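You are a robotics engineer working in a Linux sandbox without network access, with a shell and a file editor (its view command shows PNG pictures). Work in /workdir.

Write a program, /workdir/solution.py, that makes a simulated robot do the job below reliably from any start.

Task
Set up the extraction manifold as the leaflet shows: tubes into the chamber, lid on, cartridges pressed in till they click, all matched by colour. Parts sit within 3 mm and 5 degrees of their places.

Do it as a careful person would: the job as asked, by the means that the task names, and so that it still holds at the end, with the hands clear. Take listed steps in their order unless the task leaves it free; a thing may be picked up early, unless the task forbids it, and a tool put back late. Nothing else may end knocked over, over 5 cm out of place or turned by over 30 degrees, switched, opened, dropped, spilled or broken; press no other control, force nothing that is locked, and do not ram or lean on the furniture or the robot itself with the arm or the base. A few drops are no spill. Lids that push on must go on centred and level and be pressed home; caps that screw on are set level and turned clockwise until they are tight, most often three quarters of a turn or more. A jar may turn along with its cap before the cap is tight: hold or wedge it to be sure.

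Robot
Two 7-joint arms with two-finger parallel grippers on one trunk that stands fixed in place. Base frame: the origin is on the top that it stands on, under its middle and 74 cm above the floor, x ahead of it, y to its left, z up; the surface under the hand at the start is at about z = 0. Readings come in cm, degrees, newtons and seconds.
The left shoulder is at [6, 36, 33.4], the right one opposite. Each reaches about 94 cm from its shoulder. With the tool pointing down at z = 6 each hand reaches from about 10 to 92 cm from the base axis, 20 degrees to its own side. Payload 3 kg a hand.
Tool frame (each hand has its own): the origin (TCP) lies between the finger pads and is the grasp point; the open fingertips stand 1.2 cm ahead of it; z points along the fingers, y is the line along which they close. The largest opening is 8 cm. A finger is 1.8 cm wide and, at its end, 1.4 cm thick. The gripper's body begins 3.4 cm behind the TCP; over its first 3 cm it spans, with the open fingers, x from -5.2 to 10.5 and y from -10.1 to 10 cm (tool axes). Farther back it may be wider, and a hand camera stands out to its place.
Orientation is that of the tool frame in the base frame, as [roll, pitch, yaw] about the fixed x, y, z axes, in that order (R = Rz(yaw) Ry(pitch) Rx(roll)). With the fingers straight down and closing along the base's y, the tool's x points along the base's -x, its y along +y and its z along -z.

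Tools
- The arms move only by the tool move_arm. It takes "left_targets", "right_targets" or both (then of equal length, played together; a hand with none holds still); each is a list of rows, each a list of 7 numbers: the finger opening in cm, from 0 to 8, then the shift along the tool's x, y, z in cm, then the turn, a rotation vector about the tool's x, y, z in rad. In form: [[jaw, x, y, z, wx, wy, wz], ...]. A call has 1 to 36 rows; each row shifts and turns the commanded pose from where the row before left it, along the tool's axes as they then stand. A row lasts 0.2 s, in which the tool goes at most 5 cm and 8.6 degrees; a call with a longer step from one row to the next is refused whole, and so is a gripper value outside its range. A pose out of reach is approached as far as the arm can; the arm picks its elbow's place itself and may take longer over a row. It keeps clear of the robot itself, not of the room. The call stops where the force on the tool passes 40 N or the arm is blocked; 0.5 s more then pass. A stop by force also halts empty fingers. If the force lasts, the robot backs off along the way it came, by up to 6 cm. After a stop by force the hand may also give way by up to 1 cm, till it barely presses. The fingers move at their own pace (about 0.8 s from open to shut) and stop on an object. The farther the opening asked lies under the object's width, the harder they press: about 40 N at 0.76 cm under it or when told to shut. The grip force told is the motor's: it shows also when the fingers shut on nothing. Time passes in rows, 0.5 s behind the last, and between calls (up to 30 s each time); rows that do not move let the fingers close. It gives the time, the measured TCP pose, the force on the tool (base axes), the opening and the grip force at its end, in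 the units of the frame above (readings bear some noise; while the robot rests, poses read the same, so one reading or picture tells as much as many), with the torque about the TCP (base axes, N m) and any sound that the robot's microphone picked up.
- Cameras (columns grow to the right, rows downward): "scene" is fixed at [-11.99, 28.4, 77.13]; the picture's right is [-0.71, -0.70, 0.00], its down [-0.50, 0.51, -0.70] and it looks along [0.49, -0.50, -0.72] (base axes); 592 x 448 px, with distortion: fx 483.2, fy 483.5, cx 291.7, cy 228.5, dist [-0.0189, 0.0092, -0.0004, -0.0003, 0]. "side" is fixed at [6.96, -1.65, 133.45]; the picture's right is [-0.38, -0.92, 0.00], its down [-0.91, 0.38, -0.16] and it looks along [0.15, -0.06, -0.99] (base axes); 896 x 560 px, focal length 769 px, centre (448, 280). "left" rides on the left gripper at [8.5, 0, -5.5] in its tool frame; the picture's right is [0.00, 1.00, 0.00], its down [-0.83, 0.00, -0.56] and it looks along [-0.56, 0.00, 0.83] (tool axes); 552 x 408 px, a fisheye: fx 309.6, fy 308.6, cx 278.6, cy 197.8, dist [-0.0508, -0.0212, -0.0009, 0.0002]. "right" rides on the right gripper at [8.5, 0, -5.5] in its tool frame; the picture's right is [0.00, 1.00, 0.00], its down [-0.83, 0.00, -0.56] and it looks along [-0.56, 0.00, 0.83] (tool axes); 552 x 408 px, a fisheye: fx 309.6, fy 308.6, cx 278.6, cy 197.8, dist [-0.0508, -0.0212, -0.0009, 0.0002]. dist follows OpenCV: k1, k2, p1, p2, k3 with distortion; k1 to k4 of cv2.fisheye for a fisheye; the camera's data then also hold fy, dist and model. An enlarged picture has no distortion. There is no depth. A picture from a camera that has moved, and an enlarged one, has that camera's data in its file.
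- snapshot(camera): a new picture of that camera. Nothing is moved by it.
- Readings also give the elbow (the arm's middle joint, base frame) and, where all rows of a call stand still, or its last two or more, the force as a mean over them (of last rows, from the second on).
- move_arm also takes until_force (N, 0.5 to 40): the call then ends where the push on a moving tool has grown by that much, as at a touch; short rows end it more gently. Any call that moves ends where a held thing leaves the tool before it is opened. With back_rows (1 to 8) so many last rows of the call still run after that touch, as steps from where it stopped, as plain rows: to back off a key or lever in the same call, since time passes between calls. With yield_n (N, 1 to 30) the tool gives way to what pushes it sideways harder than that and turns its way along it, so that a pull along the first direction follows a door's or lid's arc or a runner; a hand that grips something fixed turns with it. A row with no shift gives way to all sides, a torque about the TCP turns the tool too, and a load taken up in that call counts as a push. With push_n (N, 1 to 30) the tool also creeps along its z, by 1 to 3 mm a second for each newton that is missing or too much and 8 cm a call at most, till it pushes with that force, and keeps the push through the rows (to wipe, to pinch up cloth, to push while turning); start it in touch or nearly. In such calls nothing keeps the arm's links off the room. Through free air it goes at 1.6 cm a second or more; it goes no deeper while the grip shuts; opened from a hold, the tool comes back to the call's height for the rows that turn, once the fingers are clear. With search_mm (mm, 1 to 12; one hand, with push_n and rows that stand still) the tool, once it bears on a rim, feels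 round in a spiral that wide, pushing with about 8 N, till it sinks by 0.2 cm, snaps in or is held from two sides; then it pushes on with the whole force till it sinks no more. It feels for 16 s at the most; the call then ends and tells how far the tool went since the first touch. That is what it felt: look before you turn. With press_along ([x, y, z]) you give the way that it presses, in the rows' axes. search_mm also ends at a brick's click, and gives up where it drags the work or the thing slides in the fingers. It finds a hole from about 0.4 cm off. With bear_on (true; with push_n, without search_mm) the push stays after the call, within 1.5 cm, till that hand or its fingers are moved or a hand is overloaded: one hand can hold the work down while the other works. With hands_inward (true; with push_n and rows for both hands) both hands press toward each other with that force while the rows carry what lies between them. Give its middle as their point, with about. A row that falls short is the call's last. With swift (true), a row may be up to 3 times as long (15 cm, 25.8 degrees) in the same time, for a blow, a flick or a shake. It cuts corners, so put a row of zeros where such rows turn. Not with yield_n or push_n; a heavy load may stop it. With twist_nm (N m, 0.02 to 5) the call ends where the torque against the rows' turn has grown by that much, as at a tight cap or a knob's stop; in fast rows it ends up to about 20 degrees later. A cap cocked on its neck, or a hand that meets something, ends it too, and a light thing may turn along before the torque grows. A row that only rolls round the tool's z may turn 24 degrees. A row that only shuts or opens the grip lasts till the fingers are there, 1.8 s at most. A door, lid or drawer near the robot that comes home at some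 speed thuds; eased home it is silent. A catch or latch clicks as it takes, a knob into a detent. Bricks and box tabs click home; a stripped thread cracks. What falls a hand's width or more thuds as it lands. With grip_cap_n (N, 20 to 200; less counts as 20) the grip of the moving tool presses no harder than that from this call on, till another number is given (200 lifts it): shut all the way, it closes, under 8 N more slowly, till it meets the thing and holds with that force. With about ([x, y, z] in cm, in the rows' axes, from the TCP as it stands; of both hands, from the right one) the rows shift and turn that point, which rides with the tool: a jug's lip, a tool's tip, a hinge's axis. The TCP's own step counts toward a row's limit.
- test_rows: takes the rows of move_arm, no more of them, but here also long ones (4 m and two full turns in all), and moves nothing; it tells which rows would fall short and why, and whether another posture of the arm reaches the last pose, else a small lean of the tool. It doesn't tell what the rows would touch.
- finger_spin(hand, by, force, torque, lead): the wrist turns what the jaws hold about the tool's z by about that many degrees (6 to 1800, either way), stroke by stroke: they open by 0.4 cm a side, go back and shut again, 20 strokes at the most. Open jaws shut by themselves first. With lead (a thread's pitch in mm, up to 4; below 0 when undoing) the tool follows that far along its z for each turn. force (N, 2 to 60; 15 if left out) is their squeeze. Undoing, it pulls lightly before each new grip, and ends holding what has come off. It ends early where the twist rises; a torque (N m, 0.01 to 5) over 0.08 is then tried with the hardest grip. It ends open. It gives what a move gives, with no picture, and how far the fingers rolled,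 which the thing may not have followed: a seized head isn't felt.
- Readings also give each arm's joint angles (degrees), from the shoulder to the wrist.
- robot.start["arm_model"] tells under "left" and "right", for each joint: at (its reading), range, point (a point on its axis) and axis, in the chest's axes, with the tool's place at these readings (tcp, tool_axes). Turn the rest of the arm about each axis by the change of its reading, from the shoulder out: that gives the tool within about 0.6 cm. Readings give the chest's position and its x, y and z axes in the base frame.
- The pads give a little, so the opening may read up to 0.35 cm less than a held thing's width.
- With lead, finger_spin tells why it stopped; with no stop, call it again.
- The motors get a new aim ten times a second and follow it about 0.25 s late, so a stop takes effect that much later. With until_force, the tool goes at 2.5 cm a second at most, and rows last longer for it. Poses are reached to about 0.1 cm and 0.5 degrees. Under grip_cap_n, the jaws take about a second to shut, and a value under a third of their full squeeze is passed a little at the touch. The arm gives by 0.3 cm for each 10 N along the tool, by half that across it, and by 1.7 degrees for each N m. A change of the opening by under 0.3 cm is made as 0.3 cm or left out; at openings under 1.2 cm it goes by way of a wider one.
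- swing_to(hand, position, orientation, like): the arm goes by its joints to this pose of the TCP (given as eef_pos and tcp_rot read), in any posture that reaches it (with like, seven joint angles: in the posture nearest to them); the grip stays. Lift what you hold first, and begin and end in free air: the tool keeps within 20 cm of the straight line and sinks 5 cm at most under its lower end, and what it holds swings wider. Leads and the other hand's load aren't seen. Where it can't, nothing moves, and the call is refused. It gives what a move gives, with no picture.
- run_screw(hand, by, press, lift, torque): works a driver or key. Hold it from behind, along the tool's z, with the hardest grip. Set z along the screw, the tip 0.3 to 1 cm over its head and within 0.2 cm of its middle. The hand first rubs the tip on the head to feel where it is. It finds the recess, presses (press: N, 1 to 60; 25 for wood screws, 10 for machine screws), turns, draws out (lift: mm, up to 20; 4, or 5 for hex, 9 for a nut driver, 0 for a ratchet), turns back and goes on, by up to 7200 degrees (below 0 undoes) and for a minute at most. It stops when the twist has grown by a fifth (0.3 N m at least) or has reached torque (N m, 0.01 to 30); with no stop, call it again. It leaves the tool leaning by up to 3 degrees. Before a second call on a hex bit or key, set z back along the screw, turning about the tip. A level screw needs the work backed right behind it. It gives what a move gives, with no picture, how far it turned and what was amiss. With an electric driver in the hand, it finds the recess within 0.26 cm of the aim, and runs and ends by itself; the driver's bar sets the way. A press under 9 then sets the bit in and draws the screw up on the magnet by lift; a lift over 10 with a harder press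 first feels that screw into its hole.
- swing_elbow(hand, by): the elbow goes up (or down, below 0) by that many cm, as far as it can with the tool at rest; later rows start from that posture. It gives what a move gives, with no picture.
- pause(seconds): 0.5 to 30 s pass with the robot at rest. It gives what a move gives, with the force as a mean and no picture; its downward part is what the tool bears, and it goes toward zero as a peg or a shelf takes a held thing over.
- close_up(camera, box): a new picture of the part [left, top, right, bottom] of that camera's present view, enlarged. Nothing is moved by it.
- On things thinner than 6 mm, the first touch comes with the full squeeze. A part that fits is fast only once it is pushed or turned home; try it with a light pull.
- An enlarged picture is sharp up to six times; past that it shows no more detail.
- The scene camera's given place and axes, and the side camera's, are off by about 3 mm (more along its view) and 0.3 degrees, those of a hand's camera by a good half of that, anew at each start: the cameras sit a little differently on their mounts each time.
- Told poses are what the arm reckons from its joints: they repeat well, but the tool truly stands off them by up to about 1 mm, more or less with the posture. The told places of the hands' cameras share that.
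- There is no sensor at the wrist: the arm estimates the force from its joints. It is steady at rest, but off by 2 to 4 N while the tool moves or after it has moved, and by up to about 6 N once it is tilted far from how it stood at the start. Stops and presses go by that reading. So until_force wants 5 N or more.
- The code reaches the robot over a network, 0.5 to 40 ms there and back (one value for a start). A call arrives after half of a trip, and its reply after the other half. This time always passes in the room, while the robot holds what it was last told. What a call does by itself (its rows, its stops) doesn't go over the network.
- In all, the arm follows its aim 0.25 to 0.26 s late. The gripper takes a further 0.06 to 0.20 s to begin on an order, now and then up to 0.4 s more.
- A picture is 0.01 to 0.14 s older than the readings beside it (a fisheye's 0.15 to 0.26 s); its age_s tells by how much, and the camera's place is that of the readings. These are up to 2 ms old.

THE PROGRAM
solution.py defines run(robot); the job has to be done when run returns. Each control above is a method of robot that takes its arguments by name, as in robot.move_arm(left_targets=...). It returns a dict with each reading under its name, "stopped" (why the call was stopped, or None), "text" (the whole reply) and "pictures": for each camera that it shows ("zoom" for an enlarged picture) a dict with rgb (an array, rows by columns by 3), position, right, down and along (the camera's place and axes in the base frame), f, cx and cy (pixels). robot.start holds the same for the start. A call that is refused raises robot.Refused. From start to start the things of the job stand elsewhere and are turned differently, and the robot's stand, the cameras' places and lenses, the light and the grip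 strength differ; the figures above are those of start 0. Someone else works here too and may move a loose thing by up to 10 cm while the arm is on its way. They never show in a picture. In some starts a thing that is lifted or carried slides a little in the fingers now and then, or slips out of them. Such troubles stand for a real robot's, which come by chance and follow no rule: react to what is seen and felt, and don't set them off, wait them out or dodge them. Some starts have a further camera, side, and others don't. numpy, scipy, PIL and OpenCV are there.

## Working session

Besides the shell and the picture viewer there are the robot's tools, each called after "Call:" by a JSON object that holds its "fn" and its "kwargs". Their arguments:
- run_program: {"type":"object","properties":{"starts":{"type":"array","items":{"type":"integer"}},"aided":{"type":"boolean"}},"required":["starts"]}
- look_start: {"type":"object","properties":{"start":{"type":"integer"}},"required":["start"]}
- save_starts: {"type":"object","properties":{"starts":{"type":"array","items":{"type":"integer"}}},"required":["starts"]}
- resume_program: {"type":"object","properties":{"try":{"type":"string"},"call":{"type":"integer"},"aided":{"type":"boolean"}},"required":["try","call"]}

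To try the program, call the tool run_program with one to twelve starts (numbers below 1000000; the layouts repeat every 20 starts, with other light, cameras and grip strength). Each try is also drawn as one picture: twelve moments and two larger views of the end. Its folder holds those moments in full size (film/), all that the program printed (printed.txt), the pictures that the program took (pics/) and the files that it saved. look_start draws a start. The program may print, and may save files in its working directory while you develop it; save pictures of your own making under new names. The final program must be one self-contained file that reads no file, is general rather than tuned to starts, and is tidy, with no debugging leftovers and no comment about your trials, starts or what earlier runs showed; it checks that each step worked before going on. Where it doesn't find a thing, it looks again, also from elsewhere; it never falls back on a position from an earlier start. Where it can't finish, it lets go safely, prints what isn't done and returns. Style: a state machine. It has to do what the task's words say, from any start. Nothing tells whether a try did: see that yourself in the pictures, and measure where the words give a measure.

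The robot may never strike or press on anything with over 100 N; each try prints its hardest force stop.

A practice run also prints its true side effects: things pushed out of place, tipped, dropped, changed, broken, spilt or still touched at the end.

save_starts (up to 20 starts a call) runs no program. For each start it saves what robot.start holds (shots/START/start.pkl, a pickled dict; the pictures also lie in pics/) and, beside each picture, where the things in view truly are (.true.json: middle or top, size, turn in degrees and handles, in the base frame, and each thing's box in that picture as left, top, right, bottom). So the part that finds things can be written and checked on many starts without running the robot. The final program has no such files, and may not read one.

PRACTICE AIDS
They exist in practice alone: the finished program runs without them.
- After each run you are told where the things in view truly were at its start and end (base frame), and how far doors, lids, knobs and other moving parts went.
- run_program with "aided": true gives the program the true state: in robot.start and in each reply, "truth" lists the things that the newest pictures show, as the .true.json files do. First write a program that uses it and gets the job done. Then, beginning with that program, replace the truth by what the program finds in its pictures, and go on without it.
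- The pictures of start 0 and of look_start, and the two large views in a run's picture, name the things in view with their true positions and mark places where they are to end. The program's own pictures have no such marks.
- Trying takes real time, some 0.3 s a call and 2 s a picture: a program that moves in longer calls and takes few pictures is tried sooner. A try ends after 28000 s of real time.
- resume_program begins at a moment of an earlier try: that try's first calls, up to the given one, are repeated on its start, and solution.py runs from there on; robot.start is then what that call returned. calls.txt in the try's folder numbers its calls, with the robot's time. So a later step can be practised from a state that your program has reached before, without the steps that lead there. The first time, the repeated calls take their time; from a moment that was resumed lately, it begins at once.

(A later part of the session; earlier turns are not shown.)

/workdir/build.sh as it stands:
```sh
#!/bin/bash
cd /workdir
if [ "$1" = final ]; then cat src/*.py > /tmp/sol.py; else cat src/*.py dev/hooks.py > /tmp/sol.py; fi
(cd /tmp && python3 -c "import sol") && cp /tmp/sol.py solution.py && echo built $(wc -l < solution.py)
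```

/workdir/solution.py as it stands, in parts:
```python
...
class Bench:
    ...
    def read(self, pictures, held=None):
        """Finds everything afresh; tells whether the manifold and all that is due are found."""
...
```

```bash
cd /workdir; cat src/b_arm.py src/e_things.py
```

```text
# --------------------------------------------------------------------------- the arms

UPPER_ARM = np.array([8.25, 0.0, 31.6])
FOREARM = np.array([-8.25, 0.0, 38.4])
WRIST_TO_TOOL = np.array([-8.8, 0.0, 20.7])
RESTING = np.array([-25.0, -30.0, 0.0, 105.0, 0.0, 95.0, 0.0])


class Kinematics:
    """Forward and inverse kinematics of one arm."""

    def __init__(self, start, hand):
        model = start['arm_model'][hand]
        self.side = 1 if hand == 'left' else -1
        self.signs = np.where(np.arange(7) % 2, 1, -self.side)
        self.shoulder = np.add(start['chest position'], model['point'][0])
        self.low, self.high = np.array(model['range']).T

    @staticmethod
    def upper_arm(q):
        return turn('z', q[..., 0]) @ turn('y', q[..., 1]) @ turn('z', q[..., 2])

    def chain(self, joints):
        """The tool's pose, the elbow's place, and the pose of the wrist's housing."""
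        q = np.asarray(joints) * self.signs
        upper = self.upper_arm(q)
        fore = upper @ turn('y', q[..., 3])
        rolled = fore @ turn('z', q[..., 4])
        hand = rolled @ turn('y', q[..., 5])
        elbow = self.shoulder + upper[..., :3, :3] @ UPPER_ARM
        wrist = elbow + fore[..., :3, :3] @ FOREARM
        pose, housing = hand @ turn('z', q[..., 6]), rolled @ turn('x', 90 * self.side)
        pose[..., :3, 3] = wrist + hand[..., :3, :3] @ WRIST_TO_TOOL
        housing[..., :3, 3] = wrist
        return pose, elbow, housing

    def postures(self, pose):
        """All sets of joint angles for a pose, sampled along the last joint."""
        q7 = np.arange(self.low[6], self.high[6], 1.0) * self.signs[6]
        hand = (pose @ turn('z', -q7))[:, :3, :3]
        reach = pose[:3, 3] - hand @ WRIST_TO_TOOL - self.shoulder
        a, b = np.linalg.norm(UPPER_ARM), np.linalg.norm(FOREARM)
        bend = ((reach ** 2).sum(1) - a * a - b * b) / (2 * a * b)
        straight = np.arctan2(*UPPER_ARM[::2]) - np.arctan2(*FOREARM[::2])
        q4 = np.degrees(straight + np.arccos(np.clip(bend, -1, 1)))
        in_fore = turn('y', -q4)[:, :3, :3] @ UPPER_ARM + FOREARM
        in_hand = np.einsum('nji,nj->ni', hand, reach)
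        sine = -in_hand[:, 1] / in_fore[:, 0]
        ok = (np.abs(bend) < 1) & (np.abs(sine) < 1)
        hand, q4, q7, in_fore, in_hand = hand[ok], q4[ok], q7[ok], in_fore[ok], in_hand[ok]
        roll = np.degrees(np.arcsin(sine[ok]))
        found = []
        for q5 in (roll, (360 - roll) % 360 - 180):
            q6 = np.degrees(np.arctan2(in_fore[:, 0] * np.cos(np.radians(q5)), in_fore[:, 2])
                            - np.arctan2(in_hand[:, 0], in_hand[:, 2]))
            q6 = (q6 + 107) % 360 - 107
            upper = hand @ (turn('y', -q6) @ turn('z', -q5) @ turn('y', -q4))[:, :3, :3]
            for s in (1, -1):
                q1 = np.degrees(np.arctan2(s * upper[:, 1, 2], s * upper[:, 0, 2]))
                q2 = s * np.degrees(np.arccos(np.clip(upper[:, 2, 2], -1, 1)))
                q3 = np.degrees(np.arctan2(s * upper[:, 2, 1], -s * upper[:, 2, 0]))
                found.append(np.stack([q1, q2, q3, q4, q5, q6, q7], 1) * self.signs)
        found = np.vstack(found)
        return found[((found > self.low) & (found < self.high)).all(1)]

    def strain(self, q):
        """How awkward a posture is: twisted, near a joint's end or nearly stretched out."""
        room = np.minimum(q - self.low, self.high - q)
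        room[..., 3] = np.minimum(room[..., 3], (q[..., 3] - 30) / 1.5)
        tight = (np.maximum(0, 1 - room / 18) ** 2).sum(-1)
        elbow = self.shoulder + self.upper_arm(q * self.signs)[..., :3, :3] @ UPPER_ARM
        barred = (room.min(-1) < 3) | (np.abs(q[..., 4]) > 110) | (self.side * elbow[..., 1] < 5)
        return (q[..., 2] / 45) ** 2 + (q[..., 4] / 110) ** 2 + 4 * tight + 100 * barred

    def solve(self, pose, near=None):
        """The easiest posture for a pose and its strain, which grows across the trunk too."""
        q = self.postures(pose)
        strain = self.strain(q) + (max(0.0, -self.side * pose[1, 3] - 8) / 20) ** 2
        q, strain = q[strain < 6], strain[strain < 6]
        if not len(q):
            return None, np.inf
        best = np.argmin(strain if near is None else strain + (((q - near) / 200) ** 2).sum(1))
        return q[best], strain[best]


# --------------------------------------------------------------------------- the things

PLACES = {'red': -6.0, 'yellow': -2.0, 'green': 2.0, 'blue': 6.0}
RESTS, LOOSE = (0.5, 0.5, 0.06, 0.2, 0.2, 5), (0.7, 0.7, 0.7, 12, 12, 5)
NEAR_SEAT = 0.3, 0.3, 0.3, 3, 3, 1


class Pads:
    """The open finger pads as their own camera should see them."""

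    def __init__(self, mount):
        rows = []
        for side in (1, -1):
            for a, b, outward in (((-0.88, 4.05, -0.52), (-0.88, 4.75, -0.52), (-1, 0, 0)),
                                  ((-0.88, 4.0, -0.48), (-0.88, 4.0, 0.05), (0, -1, 0)),
                                  ((0.88, 4.1, 0.99), (0.88, 4.75, 0.99), (0, 0, 1)),
                                  ((0.88, 4.955, -0.4), (0.88, 4.955, 0.75), (0, 1, 0)),
                                  ((-0.8, 4.82, -0.52), (0.7, 4.82, -0.52), (0, 1, 0))):
                a, b, outward = np.array([a, b, outward]) * [1, side, 1]
                rows.append(line(apply(inv(mount), a), apply(inv(mount), b),
                                 outward @ mount[:3, :3], 'dark', 12))
        self.rows = np.vstack(rows)

    def outline(self, eye):
        return self.rows


class Thing:
    """Something on the bench: its pose once it is found, its outline and its solids."""
    MIDDLE, SHARE = (0, 0, 0), 0.35
    solids = ()
    doubt = 0.0  # how much better than usual a fit has to be to show that it has not moved

    def __init__(self, name, colour=None):
        self.name, self.colour, self.pose = name, colour, None

    def body(self):
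        return [] if self.pose is None else placed(self.solids, self.pose)

    def screens(self):
        """Those of its solids that cannot be seen through."""
        return self.body()

    def skin(self):
        return np.vstack([solid.skin(0.9) for solid in self.solids])

    def settle(self, pose):
        """A guess of its pose set onto its support, and how far that may be off."""
        return flat(*pose[:2, 3], 0, yaw_of(pose)), RESTS

    def agrees(self, pose, share, hits, pictures):
        """Whether a fit is good enough to be believed."""
        return share > self.SHARE and hits > 25

    def mistakable(self, pose):
        """Other poses in which it looks much the same."""
        return []


class Board(Thing):
    """A slate-blue plate with something standing on it."""
    TOP, HALF = 0.8, (0, 0)

    def outline(self, eye):
        return frame(*self.HALF, self.TOP - 0.1, 'slate')


class Holder(Board):
    HALF = 9.5, 4
    solids = [box((-9.5, 9.5), (-4, 4), (0, Board.TOP)), box((-8.5, 8.5), (-1.7, 1.7), (0, 3.4))]


class Tray(Board):
    HALF, PEGS = (10, 7.2), [(x, 5.2) for x in (-6.6, -2.2, 2.2, 6.6)]
    solids = ([box((-10, 10), (-7.2, 7.2), (0, Board.TOP))]
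              + [cylinder(0.75, 0, 1.9, *peg) for peg in PEGS])

    def outline(self, eye):
        return np.vstack([super().outline(eye)]
                         + [arc((*peg, 1.9), 0.25, 'dark', count=6) for peg in self.PEGS])

    def mistakable(self, pose):
        return [pose @ turn('z', 180)]


class Leaflet(Thing):
    """Its frame is at its lower front edge, with x into the stand."""
    LEAN, WIDTH = 30, 42

    def span(self, low, high):
        """Covers wherever the sheet can reach, given the part of it that was seen."""
        sheet = box((-0.2, 12), (min(low, high - self.WIDTH) - 0.5,
                                 max(high, low + self.WIDTH) + 0.5), (-1, 31))
        self.solids = [sheet.moved(turn('y', self.LEAN))]


class Chamber(Thing):
    RACK, RIM, SHARE = 4.62, 9.6, 0.3
    GAUGE = box((9, 13), (-2.4, 2.4), (3, 9))
    BRIM = ([box((-9.1, 9.1), (y - 0.4, y + 0.4), (9.3, 9.6)) for y in (-3.7, 3.7)]
            + [box((x - 0.4, x + 0.4), (-4.1, 4.1), (9.3, 9.6)) for x in (-8.7, 8.7)])
    doubt = 0.15
    solids = [box((-9, 9), (3.5, 4), (0, RIM)), box((-9, 9), (-4, -3.5), (0, RIM)),
              box((8.5, 9), (-4, 4), (0, RIM)), box((-9, -8.5), (-4, 4), (0, RIM)),
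              box((-9.4, 9.4), (-4.4, 4.4), (0, 1)), GAUGE]

    def screens(self):
        return [] if self.pose is None else placed(self.BRIM, self.pose)

    def outline(self, eye):
        foot = frame(9.37, 4.37, 0.08, 'dark', count=20)
        rows = [foot[((eye - foot[:, :3]) * unit(foot[:, 6:9])).sum(1) > 1]]
        for colour, x in PLACES.items():
            rows += [arc((x, 0, self.RACK), 1.475, colour),
                     arc((x, 0, self.RACK), 1.0, colour, (-1, 0), count=12)]
        rows = np.vstack(rows)
        return np.vstack([rows[~self.GAUGE.hides(eye, rows[:, :3])],
                          frame(9.02, 4.02, 9.55, 'mint'), frame(8.38, 3.38, 9.55, 'mint', -1)])


class Lid(Thing):
    """Its frame is under its lip. It is taken by its two middle ports."""
    PLATE, BAR, PORT = 1.4, 2.63, 3.57
    SEAT, SHARE = 9.0, 0.5
    WIDTH, OPEN_TO_TAKE, OPEN_TO_LEAVE, SINK, SPINS = 5.4, 6.6, 6.4, 0.0, (0,)
    SNUG, SLID, PIVOTS = (0.06, 0.25, 0.25, 4, 1, 3), (0.1, 0.5, 0.4, 12, 2, 6), (-15, 15)
    VANTAGE, POISE, FOOT, TOLERANCE, SKEW = 10.5, 1.6, (0, 0, 0), 0.07, 1.2
    ENTERED, SEATED, PUSH = 0.4, 0.22, 22
    solids = ([box((-9, 9), (-4, 4), (0, PLATE)), box((-8, 8), (-1.3, 1.3), (PLATE, BAR))]
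              + [cylinder(0.7, 2.6, 3.6, x) for x in PLACES.values()])

    def settle(self, pose):
        for support in (0, Board.TOP, self.SEAT):
            if abs(pose[2, 3] - support) < 0.25 and tilt_between(pose, np.eye(4)) < 1.2:
                return flat(*pose[:2, 3], support, yaw_of(pose)), RESTS
        return pose, LOOSE

    def perched(self):
        """Whether a corner stands so high that its lip has to be on the chamber's rim."""
        return self.body()[0].high[2] > self.SEAT + self.PLATE + 0.33

    def top_grips(self, lean):
        tips = 1.2 * np.cos(np.radians(lean)) + 0.9 * abs(np.sin(np.radians(lean)))
        return [pointing_down((0, 0, self.BAR + 0.14 + tips), yaw, lean) for yaw in (90, -90)]

    def centred(self, held):
        """Its pose in the tool's frame once the pads have shut on it."""
        return shift(0, -held[1, 3], 0) @ held

    def outline(self, eye):
        rows = [frame(9.05, 4.01, 1.23, 'any', count=6)]
        for colour, x in PLACES.items():
            port = Barrel(eye, 0.672, x)
            rows += [port.rear(self.PORT, 1, colour), port.front(self.BAR, -1, colour),
                     port.sides(self.BAR, self.PORT, colour, 3)]
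        return np.vstack(rows)


class Rod(Thing):
    """A tube or a cartridge. Its frame is at its mouth, with z out of it."""
    RADIUS, STORED = 0.8, 8.3
    WIDTH, OPEN_TO_TAKE, SPINS = 1.6, 3.2, range(0, 360, 15)
    SNUG, SLID = (0.08, 0.04, 0.25, 0.6, 3, 1), (0.4, 0.04, 0.3, 0.6, 10, 1)
    PIVOTS = -27, -19, -10, 10, 19, 27

    def settle(self, pose):
        return pose, (0.5, 0.5, 0.1, 2, 2, 1) if pose[2, 2] > 0.98 else (*LOOSE[:5], 1)

    def top_grips(self, lean):
        return [pointing_down((0, 0, -self.GRIP), 0, lean)]

    def centred(self, held):
        """Its pose in the tool's frame once the pads have shut on it."""
        axis, depth = held[:3, 2], held[:3, 2] @ held[:3, 3]
        x, _, z = apply(held, [0, 0, -depth])
        return shift(x, 0, z) @ turn('y', np.degrees(np.arctan2(*axis[::2]))) @ shift(0, 0, depth)

    def mistakable(self, pose):
        middle = shift(*self.MIDDLE)
        return [] if pose[2, 2] > 0.7 else [pose @ middle @ turn('x', 180) @ inv(middle)]

    def agrees(self, pose, share, hits, pictures):
        band = apply(pose, self.MIDDLE)
        misses = (np.cross(band - p.eye, p.rays(p.patches(self.colour))) for p in pictures)
        return (super().agrees(pose, share, hits, pictures)
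                and any((np.linalg.norm(miss, axis=1) < 1.1).any() for miss in misses))


class Tube(Rod):
    LENGTH, BAND = 7.5, (-2.27, -0.73)
    MIDDLE, SEAT, SHARE = (0, 0, -1.5), 8.55, 0.42
    GRIP, OPEN_TO_LEAVE, SINK = 0.4, 2.2, 0.0
    VANTAGE, POISE, FOOT, TOLERANCE, SKEW = 10.5, 4.6, (0, 0, -LENGTH), 0.12, 2.0
    ENTERED, SEATED, PUSH = 3.2, 0.4, 12
    solids = [cylinder(Rod.RADIUS, -LENGTH, 0)]

    def outline(self, eye):
        band, glass = Barrel(eye, 0.805), Barrel(eye, 0.76)
        low, high = self.BAND
        ball = (0.8 - self.LENGTH) * UP
        view = unit(eye - ball)
        side = unit(np.cross(UP, view))
        angles = np.linspace(-1.2, 1.2, 9)[:, None]
        spokes = np.cos(angles) * np.cross(side, view) + np.sin(angles) * side
        return np.vstack([band.sides(low, high, self.colour, 8),
                          band.front(low, -1, self.colour), band.front(high, 1, self.colour),
                          arc((0, 0, 0), 0.78, 'any', count=16), glass.sides(ball[2], low, 'any'),
                          edges(ball + 0.76 * spokes, np.cross(view, spokes), spokes, 'any')])


class Cartridge(Rod):
    LENGTH, BAND, BODY = 7.3, (-3.4, -1.45), -6.4
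    MIDDLE, SEAT, SHARE = (0, 0, -2.4), 10.05, 0.52
    GRIP, OPEN_TO_LEAVE, SINK = 1.4, 2.8, 0.3
    VANTAGE, POISE, FOOT, TOLERANCE, SKEW = 4.0, 1.35, (0, 0, -LENGTH), 0.07, 2.0
    FLANGE = cylinder(1.05, -0.2, 0)
    solids = [FLANGE, cylinder(Rod.RADIUS, BODY, 0), cylinder(0.2, -LENGTH, BODY)]

    def outline(self, eye):
        band, body, flange, tip = (Barrel(eye, radius) for radius in (0.795, 0.795, 1.053, 0.19))
        low, high = self.BAND
        barrel = np.vstack([band.sides(low, high, self.colour, 8),
                            band.front(low, -1, self.colour), band.front(high, 1, self.colour),
                            body.sides(self.BODY, low, 'any'), body.front(self.BODY, -1, 'any')])
        nose = tip.sides(-self.LENGTH, self.BODY, 'any', 6)
        rows = [barrel[~self.FLANGE.hides(eye, barrel[:, :3], 0.05)],
                nose[~self.solids[1].hides(eye, nose[:, :3], 0.05)], flange.front(-0.05, 1, 'any')]
        if eye[2] > 0.19 * np.hypot(*eye[:2]):
            rows += [arc((0, 0, 0), 0.62, 'dark', count=16), flange.rear(-0.05, 1, 'any')]
        return np.vstack(rows)
```

```bash
cd /workdir; sed -n 760,800p runs/037_start136/log.txt | cut -c1-230; echo ......; sed -n 355,372p runs/037_start135/log.txt | cut -c1-230
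```

```text
== CHECK yellow cartridge #364 real 935
   #365 t565 l  n1  [27.55 -3.68 22.25] F [-0.3, -0.2, 0.7] w 2.84   
   #366 t570 l  n23  [32.62 -4.44 24.29] F [-1.9, 0.0, 1.3] w 7.99 q[52,-4,4,137,0,46,-42]  
   #369 t572 l  n3  [22.67 -2.89 24.22] F [-0.7, 0.5, 0.7] w 7.99   
  fit341 lid p[368, 371] share 0.91 hits 149 moved 0.11/0.0 [25.76 -3.32 8.95|z -0.000 0.000 1.00|yaw 171.5] 
  fit342 lid p[368, 371] share 0.92 hits 147 moved 0.02/0.3 [25.75 -3.34 8.94|z -0.001 0.005 1.00|yaw 171.5] 
  fit343 yellow cartridge p[368, 371] share 0.79 hits 151 moved 0.10/0.6 [27.74 -3.68 19.02|z 0.003 -0.005 1.00|yaw 171.5] 
== CHOOSE yellow cartridge #371 real 944
  pick blue cartridge left tilt -105 depth 4.9 open 2.8 regrip False [30.04 -26.20 1.93|z 0.099 0.248 -0.96|yaw 68.3]
== INSPECT blue cartridge #371 real 952
   #372 t585 l  n14  [ 34.26 -29.12  24.32] F [-1.1, 0.8, 1.5] w 7.99 q[65,43,7,66,-15,83,-38]  
   #375 t587 l  n2  [ 28.66 -26.92  24.34] F [0.2, 0.5, 1.3] w 7.99   
  fit344 blue cartridge p[374, 377] share 0.88 hits 134 moved 0.27/0.7 [31.67 -21.45 1.59|z 0.359 0.933 0.01|yaw 70.7] 
  fit345 blue cartridge p[374, 377] share 0.88 hits 134 moved 0.01/0.1 [31.67 -21.45 1.60|z 0.359 0.933 0.01|yaw 70.5] 
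  fit346 blue cartridge p[374, 377] share 0.50 hits 78 moved 0.12/1.7 [29.92 -26.01 1.62|z -0.357 -0.934 0.02|yaw -111.8] 
  fit347 tray p[374, 377] share 0.21 hits 13 moved 0.05/0.0 [22.77 -34.91 -0.01|z 0.000 0.000 1.00|yaw -7.3] 
  fit348 tray p[374, 377] share 0.41 hits 13 moved 0.01/0.0 [22.77 -34.91 -0.01|z 0.000 0.000 1.00|yaw 172.7] 
  pick blue cartridge left tilt -105 depth 4.9 open 2.8 regrip False [29.90 -26.05 2.03|z 0.097 0.251 -0.96|yaw 69.0]
== FETCH blue cartridge #377 real 975
   #378 t598 l  n1  [ 29.72 -26.77  22.39] F [-1.6, 1.1, 1.9] w 2.81   
   #380 t606 l  n34 {'until_force': 9} [ 29.71 -26.7    5.56] F [-0.9, 0.9, 1.9] w 2.81   
  fit349 blue cartridge p[382] share 0.82 hits 57 moved 0.29/3.1 [31.64 -21.40 1.89|z 0.356 0.932 0.07|yaw 69.3] 
  fit350 blue cartridge p[382] share 0.82 hits 57 moved 0.01/0.1 [31.64 -21.39 1.90|z 0.355 0.932 0.07|yaw 69.3] 
  fit351 blue cartridge p[382] share 0.72 hits 40 moved 0.23/4.2 [29.89 -25.97 1.78|z -0.357 -0.934 0.01|yaw -113.2] 
  fit352 blue cartridge p[374, 377, 382] share 0.77 hits 173 moved 0.17/1.3 [31.68 -21.44 1.74|z 0.361 0.932 0.04|yaw 69.4] 
  fit353 blue cartridge p[374, 377, 382] share 0.50 hits 105 moved 0.23/3.2 [29.94 -26.01 1.74|z -0.350 -0.937 0.01|yaw -112.0] 
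   #383 t609 l  n9 {'until_force': 9} [ 29.79 -26.42   3.2 ] F [-0.6, 0.4, 2.5] w 2.81  stopped in row 9 (left hand): the force on the tool changed by as much as was asked; the commanded pose now li 
   #384 t610 l  n2  [ 29.71 -26.56   4.62] F [0.0, 1.4, 1.1] w 2.81   
!! TROUBLE fetch the left hand touched something on its way
== RECOVER blue cartridge #384 real 993
   #385 t612 l  n4  [ 29.37 -27.43   8.06] F [-0.5, 0.1, 0.8] w 2.81   
   #386 t615 l  n10  [ 29.38 -27.47  22.44] F [-1.4, 2.2, 1.9] w 2.81 q[38,49,52,77,-44,88,-18]  
   #387 t623 l  n33  [41.22 52.31 63.94] F [-1.1, -1.0, 2.0] w 2.81 q[-35,-30,6,105,4,95,-4]  
== SURVEY blue cartridge #387 real 1002
   #388 t626 r  n15  [ 24.04 -46.03  37.99] F [-0.7, 0.2, 0.9] w 7.99 q[-2,-74,-17,162,-17,92,-73]  
   #391 t629 r  n6  [ 23.98 -26.03  38.02] F [0.4, -0.6, -0.5] w 7.99   
   #394 t632 r  n7  [23.98 -5.99 38.05] F [0.6, -0.6, 0.2] w 7.99   
  POSTURE want [ 55. -38.   3. 147.   2.  71.  -8.] got [ 16. -47.  35. 145.  25.  77. -30.] [24.00 -6.00 38.00|z 0.000 0.000 -1.00|yaw -115.0] off 0.1/0
   #397 t636 r  n9  [24.05 14.01 37.93] F [-0.1, 0.2, -0.9] w 7.99 q[2,-11,64,116,10,69,-2]  
  POSTURE want [ 67.  -5.   3. 117.   0.  68.   5.] got [  2. -11.  64. 116.  10.  69.  -2.] [24.00 14.00 38.00|z 0.000 0.000 -1.00|yaw -115.0] off 0.1/0
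   #400 t642 r  n22  [ 40.98 -52.3   63.83] F [0.5, 1.2, -0.3] w 7.99 q[-37,-30,7,105,5,95,-4]  
......
   #83 t136 r  n1 {'grip_cap_n': 200} [24.17 31.95  7.91] F [-1.5, -0.6, 2.7] w 1.55   
   #84 t137 r  n5  [24.21 31.99 10.97] F [-2.4, 0.2, -0.8] w 1.55   
   #85 t139 r  n6  [24.1  31.94 18.67] F [-2.0, 0.7, -1.2] w 1.55   
== CHOOSE blue tube #85 real 257
== ALIGN blue tube #85 real 257
   #86 t144 r  n22  [24.24  3.66 18.57] F [-1.7, 1.4, 1.4] w 1.55 q[3,-10,64,149,16,36,-29]  
  POSTURE want [ 65.  -5.   1. 149.   0.  36. -18.] got [  3. -10.  64. 149.  16.  36. -29.] [24.18 3.71 18.67|z -0.001 0.003 -1.00|yaw -96.8] off 0.1/0
  fit264 blue tube p[88] share 0.80 hits 43 moved 0.00/0.0 [24.24 3.71 19.00|z -0.010 -0.015 1.00|yaw 83.4] 
  inhand x +0.03 z +0.00 turned 0.7
  fit265 chamber p[88] share 0.77 hits 93 moved 0.02/0.1 [24.91 9.71 -0.00|z 0.000 -0.000 1.00|yaw -96.8] 
   #90 t149 r  n13 {'until_force': 9} [24.13  3.65 12.71] F [-1.0, -1.4, 2.4] w 1.55   
  fit266 blue tube p[92] share 0.80 hits 34 moved 0.00/0.0 [24.17 3.75 13.07|z 0.007 0.018 1.00|yaw 83.0] 
  inhand x -0.06 z +0.08 turned 0.5
  fit267 chamber p[92] share 0.43 hits 47 moved 0.02/0.1 [24.91 9.70 -0.02|z 0.000 0.000 1.00|yaw -96.9] 
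!! TROUBLE align the chamber is not where it was
== RECOVER blue tube #92 real 279
   #93 t152 r  n5  [24.19  3.66 18.78] F [-0.8, 0.5, -0.7] w 1.55   
   #94 t159 r  n36  [ 40.99 -52.35  63.94] F [0.9, -0.6, -1.8] w 1.55 q[-46,-31,13,105,8,96,-8]  
```

```bash
cd /workdir; cat src/g_hands.py src/j_pilot.py
```

```text
# --------------------------------------------------------------------------- the hands

class Trouble(Exception):
    """A step did not go as it should."""


class Refusal(Trouble):
    """The robot did not accept a call."""


class Unseen(Trouble):
    """A picture does not show a thing where it should be."""


class OutOfReach(Trouble):
    """An arm does not get to a pose, and nothing has been disturbed."""

    def __init__(self, arm, pose):
        super().__init__(f'the {arm.hand} hand does not get where it is needed')
        self.arm, self.pose = arm, pose


class Arm:
    """One arm with its gripper and camera, and the part that it carries."""

    def __init__(self, robot, hand, readings):
        self.robot, self.hand, self.readings = robot, hand, readings
        self.kinematics = Kinematics(robot.start, hand)
        self.side = self.kinematics.side
        self.lens = robot.start['pictures'][hand]
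        camera = shift(*self.lens['position'])
        camera[:3, :3] = np.transpose([self.lens[axis] for axis in ('right', 'down', 'along')])
        self.mount = inv(self.pose) @ camera
        self.gains = None
        self.opening, self.gripped = 8.0, 0.0
        self.part = self.held = self.taken = None
        self.parked = self.still = self.calibrated = self.clicked = False

    @property
    def pose(self):
        pose = shift(*self.readings[self.hand + '_eef_pos'])
        angles = self.readings[self.hand + '_tcp_rot']
        pose[:3, :3] = Rotation.from_euler('xyz', angles, degrees=True).as_matrix()
        return pose

    @property
    def joints(self):
        return np.array(self.readings[self.hand + '_joint angles'])

    @property
    def width(self):
        return self.readings[self.hand + '_grip_width']

    def body(self):
        return placed(PALM + finger_solids(self.width), self.pose)

    def skin(self):
        """Points all over the hand and its part, in the tool's frame."""
        skin = hand_skin(self.width)
        return skin if self.part is None else np.vstack([skin, apply(self.held, self.part.skin)])

    def call(self, control, **arguments):
        try:
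            reply = getattr(self.robot, control)(**arguments)
        except self.robot.Refused as refusal:
            raise Refusal(f'the {self.hand} arm refused a move: {refusal}')
        self.readings.update(reply)
        self.still = control == 'pause'
        self.clicked |= any(sound in str(reply.get('heard')) for sound in ('snap', 'click'))
        if self.part is not None:
            part = self.part
            part.pose = self.pose @ self.held
            if self.width < self.gripped - 0.7:
                self.part = part.pose = None
                raise Trouble(f'the {part.name} slipped out of the fingers')
        return reply

    def rows(self, poses, pace):
        rows, at = [], self.pose
        for goal in poses:
            distance, angle = gap(at, goal)
            count = int(np.ceil(max(distance / pace, angle / 8, 1)))
            stops = [blend(at, goal, i / count) for i in range(count + 1)]
            rows += [[self.opening, *step_between(a, b).tolist()] for a, b in zip(stops, stops[1:])]
            at = goal
        return rows

    def follow(self, poses, pace=4.0, **limits):
        """Goes through the poses by 'pace' cm a row; gives the last reply."""
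        rows = self.rows(poses, pace)
        self.parked = False
        for first in range(0, len(rows), 36):
            reply = self.call('move_arm', **{self.hand + '_targets': rows[first:first + 36]},
                              **limits)
            if reply['stopped']:
                break
        return reply

    def swing(self, pose, posture):
        angles = Rotation.from_matrix(pose[:3, :3]).as_euler('xyz', degrees=True)
        self.call('swing_to', hand=self.hand, position=pose[:3, 3].tolist(),
                  orientation=angles.tolist(), like=posture.tolist())

    def is_at(self, pose, within=0.4):
        distance, angle = gap(self.pose, pose)
        return distance < within and angle < 7 * within

    def rehearse(self, *poses):
        rows = self.rows(poses, 3.0)[:36]
        if 'fall short' in self.robot.test_rows(**{self.hand + '_targets': rows})['text']:
            raise OutOfReach(self, poses[-1])

    def creep(self, *poses):
        """Goes slowly through poses near things, and backs off from any touch."""
        start = self.pose
        if self.follow(poses, 0.5, until_force=9)['stopped'] and not self.is_at(poses[-1], 0.3):
            gone = gap(start, self.pose)[0]
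            self.follow([blend(self.pose, start, min(1.0, 1.5 / (gone + 0.01)))], 1.0)
            raise Trouble(f'the {self.hand} hand touched something on its way')
        if not self.is_at(poses[-1]):
            raise Trouble(f'the {self.hand} hand fell short')

    def press(self, depth, force, pace):
        """Goes straight down until the push has grown by the force; gives the reply."""
        goal = raised(self.pose, -depth)
        reply = self.follow([goal], pace, until_force=force)
        give = self.pose[2, 3] - goal[2, 3]
        if not reply['stopped'] and give > 0.15:
            self.follow([raised(self.pose, give)], 0.5)
        return reply

    def set_fingers(self, opening, **limits):
        self.opening = opening
        self.follow([self.pose], **limits)

    def grasp(self, part, width):
        """Shuts the fingers, softly at first; they have to stop at the part's width."""
        opening = self.opening
        for squeeze in (20, 200):
            self.set_fingers(0.0, grip_cap_n=squeeze)
        if abs(self.width - width) > 0.35:
            self.set_fingers(opening)
            raise Trouble(f'the fingers missed the {part.name}')
        held = inv(self.pose) @ part.pose
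        self.held = self.taken = part.centred(held) if width == part.WIDTH else held
        self.part, self.gripped, self.clicked = part, self.width, False

    def release(self, opening):
        self.part = None
        self.set_fingers(opening)

    def window(self, points, margin):
        """The box in the fisheye picture that holds the points with a margin in cm."""
        local = apply(inv(self.pose @ self.mount), np.atleast_2d(points))
        off_axis = np.hypot(local[:, :1], local[:, 1:2]) + 1e-9
        angle = np.arctan2(off_axis, local[:, 2:])
        angle *= 1 + self.lens['dist'][0] * angle ** 2 + self.lens['dist'][1] * angle ** 4
        centre = self.lens['cx'], self.lens['cy']
        pixels = centre + self.lens['f'] * angle * local[:, :2] / off_axis
        border = self.lens['f'] * margin / np.linalg.norm(local, axis=1, keepdims=True)
        low = np.clip((pixels - border).min(0), [70, 0], [420, 320])
        high = np.clip((pixels + border).max(0), low + 60, [484, 384])
        return [int(v) for v in (*low, *high)]

    def zoom(self, window):
        if not self.still:
            self.call('pause', seconds=0.5)
        return self.robot.close_up(camera=self.hand, box=window)['pictures']['zoom']

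    def develop(self, data, tool):
        return Picture(data, tool @ self.mount, self.gains, placed(finger_solids(self.width), tool))

    def look(self, points, margin=1.0):
        data = self.zoom(self.window(points, margin))
        return self.develop(data, self.pose)

    def calibrate(self):
        """Finds how the camera sits on its mount, from the sight of the open finger pads."""
        windows = [self.window(apply(self.pose, [0, y, 0.2]), 1.7) for y in (-4.4, 4.4)]
        pictures = [Picture(self.zoom(window), np.eye(4), 1) for window in windows]
        pads, errors = Pads(self.mount), itertools.product((-0.7, -0.35, 0, 0.35, 0.7), repeat=3)
        pose = max((fit(pads, shift(*error), pictures, [0.18] * 6) for error in errors),
                   key=lambda found: found[1])[0]
        pose, share, _ = fit(pads, shift(*pose[:3, 3]), pictures, [0.18] * 6)
        if share > 0.8:
            self.mount, self.calibrated = self.mount @ inv(pose), True

    def refit(self, picture, screens=()):
        """Measures how the part sits in the fingers: as it was taken, slid, or pivoted."""
        part, fits = self.part, []
        changes = [(0.08, np.eye(4), part.SNUG)]
        changes += [(0.0, shift(aside, 0, 0), part.SLID) for aside in (0, -0.7, 0.7)]
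        changes += [(-0.05, turn('y', angle), part.SLID) for angle in part.PIVOTS]
        guesses = [(bonus, raised(self.pose @ change @ self.taken, slide), slack)
                   for bonus, change, slack in changes for slide in (0.6, 0, -0.5, -1.0)]
        for bonus, guess, slack in guesses + [(0.0, part.pose, part.SLID)]:
            pose, share, hits = fit(part, guess, [picture], slack, screens, 0.45)
            if part.agrees(pose, 1.2 * share, hits, [picture]):
                fits.append((share + bonus, pose))
        if not fits:
            raise Unseen(f'the {part.name} is not seen in the fingers')
        part.pose = max(fits, key=lambda found: found[0])[1]
        self.held = inv(self.pose) @ part.pose


# --------------------------------------------------------------------------- travelling

SURVEY_WINDOW = [130, 0, 426, 290]
SURVEY_ROUNDS = [(34, 90), (24, 65), (41, 110)]


class Pilot:
    """Takes the hands from place to place, over the things on the bench."""

    def __init__(self, bench, planner):
        self.bench, self.planner = bench, planner

    def rise(self, arm):
        above = self.planner.aloft(arm.pose, arm.skin())
        if not arm.is_at(above, 0.5):
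            arm.follow([above], 1.5)

    def sweep(self, arm, goal, posture):
        """Follows the straight line between two postures, raised wherever it is too low."""
        skin, change = arm.skin(), posture - arm.joints
        tall = self.bench.leaflet.body() + self.planner.other(arm).body()
        distance, angle = gap(arm.pose, goal)
        far = distance > 13 or angle > 20 or abs(change[6]) > 90
        count = int(np.abs(change).max() / 6) + 2 if far else 2
        path = []
        for pose in arm.kinematics.chain(np.linspace(arm.joints, posture, count))[0][1:-1]:
            pose = self.planner.aloft(pose, skin)
            lifts = (z for z in range(25) if clearance(apply(raised(pose, z), skin), tall) > 1)
            path.append(raised(pose, next(lifts, 0)))
        for poses in (path + [goal], [goal]):
            if arm.follow(poses, 4.0 if arm.part is None else 3.0)['stopped']:
                raise Trouble(f'the {arm.hand} arm was stopped on its way')
            if arm.is_at(goal):
                break
        sag = arm.kinematics.chain(posture)[1][2] - arm.kinematics.chain(arm.joints)[1][2]
        if sag > 6:
            with contextlib.suppress(Refusal):
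                arm.call('swing_elbow', hand=arm.hand, by=float(sag))

    def park(self, arm):
        if not arm.parked:
            self.rise(arm)
            rest = arm.kinematics.chain(RESTING)[0]
            self.sweep(arm, rest, RESTING)
            if np.abs(arm.joints - RESTING).max() > 30 and arm.pose[2, 3] > 45:
                with contextlib.suppress(Refusal):
                    arm.swing(rest, RESTING)
            arm.parked = True

    def travel(self, arm, goal, opening=None, alone=True, within=0.4):
        """Takes a hand to a pose in free air, with the other out of the way unless it is needed."""
        if alone:
            self.park(self.planner.other(arm))
        self.rise(arm)
        if opening is not None and arm.part is None:
            arm.opening = opening
        posture = arm.kinematics.solve(goal, arm.joints)[0]
        if posture is not None:
            self.sweep(arm, goal, posture)
            if not arm.is_at(goal, within):
                arm.follow([goal])
            if not arm.is_at(goal, within) and alone:
                arm.follow([raised(arm.pose, 10)])
                with contextlib.suppress(Refusal):
                    arm.swing(raised(goal, 10), posture)
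                    arm.follow([goal])
        if not arm.is_at(goal, within):
            raise OutOfReach(arm, goal)

    def two_views(self, arm, hover, points, margin=1.0):
        """Pictures of the points from both sides of a pose."""
        pictures, skin = [], hand_skin(8.0)
        for side in (1, -1):
            steps = [self.planner.aloft(hover @ shift(0, side * y, -2), skin) for y in (5, 3, 1)]
            free = (pose for pose in steps if arm.kinematics.solve(pose)[1] < 4
                    and clearance(apply(pose, skin), FIXTURES + self.bench.leaflet.body()) > 1)
            try:
                self.travel(arm, next(free, hover), 8.0, within=5.0)
            except OutOfReach:
                self.travel(arm, hover, 8.0, within=3.0)
            pictures.append(arm.look(points, margin))
        return pictures

    def overview(self, arm, x, yaw):
        """Pictures of the bench from a row of places across it."""
        shots = []
        for y in (46, 26, 6, -14):
            pose = pointing_down((x, arm.side * y, 38), -arm.side * yaw)
            if arm.kinematics.solve(pose)[1] < 3:
                self.travel(arm, pose, 8.0, within=3.0)
                if not arm.calibrated and arm.part is None:
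                    arm.calibrate()
                shots.append((arm.zoom(SURVEY_WINDOW), arm.pose))
        if arm.gains is None:
            pixels = np.vstack([data['rgb'].reshape(-1, 3)[::7] for data, _ in shots])
            arm.gains = 140 / np.median(pixels, 0)
        pictures = [arm.develop(*shot) for shot in shots]
        for picture, (_, tool) in zip(pictures, shots if arm.part is not None else ()):
            picture.blockers += placed(arm.part.solids, tool @ arm.held)
        return pictures
```

```bash
cd /workdir; ./build.sh; python3 -c "import ast;ast.parse(open('solution.py').read());print('ok')"; awk 'length>100' src/*.py | wc -l
```

```text
built 2049
ok
0
```

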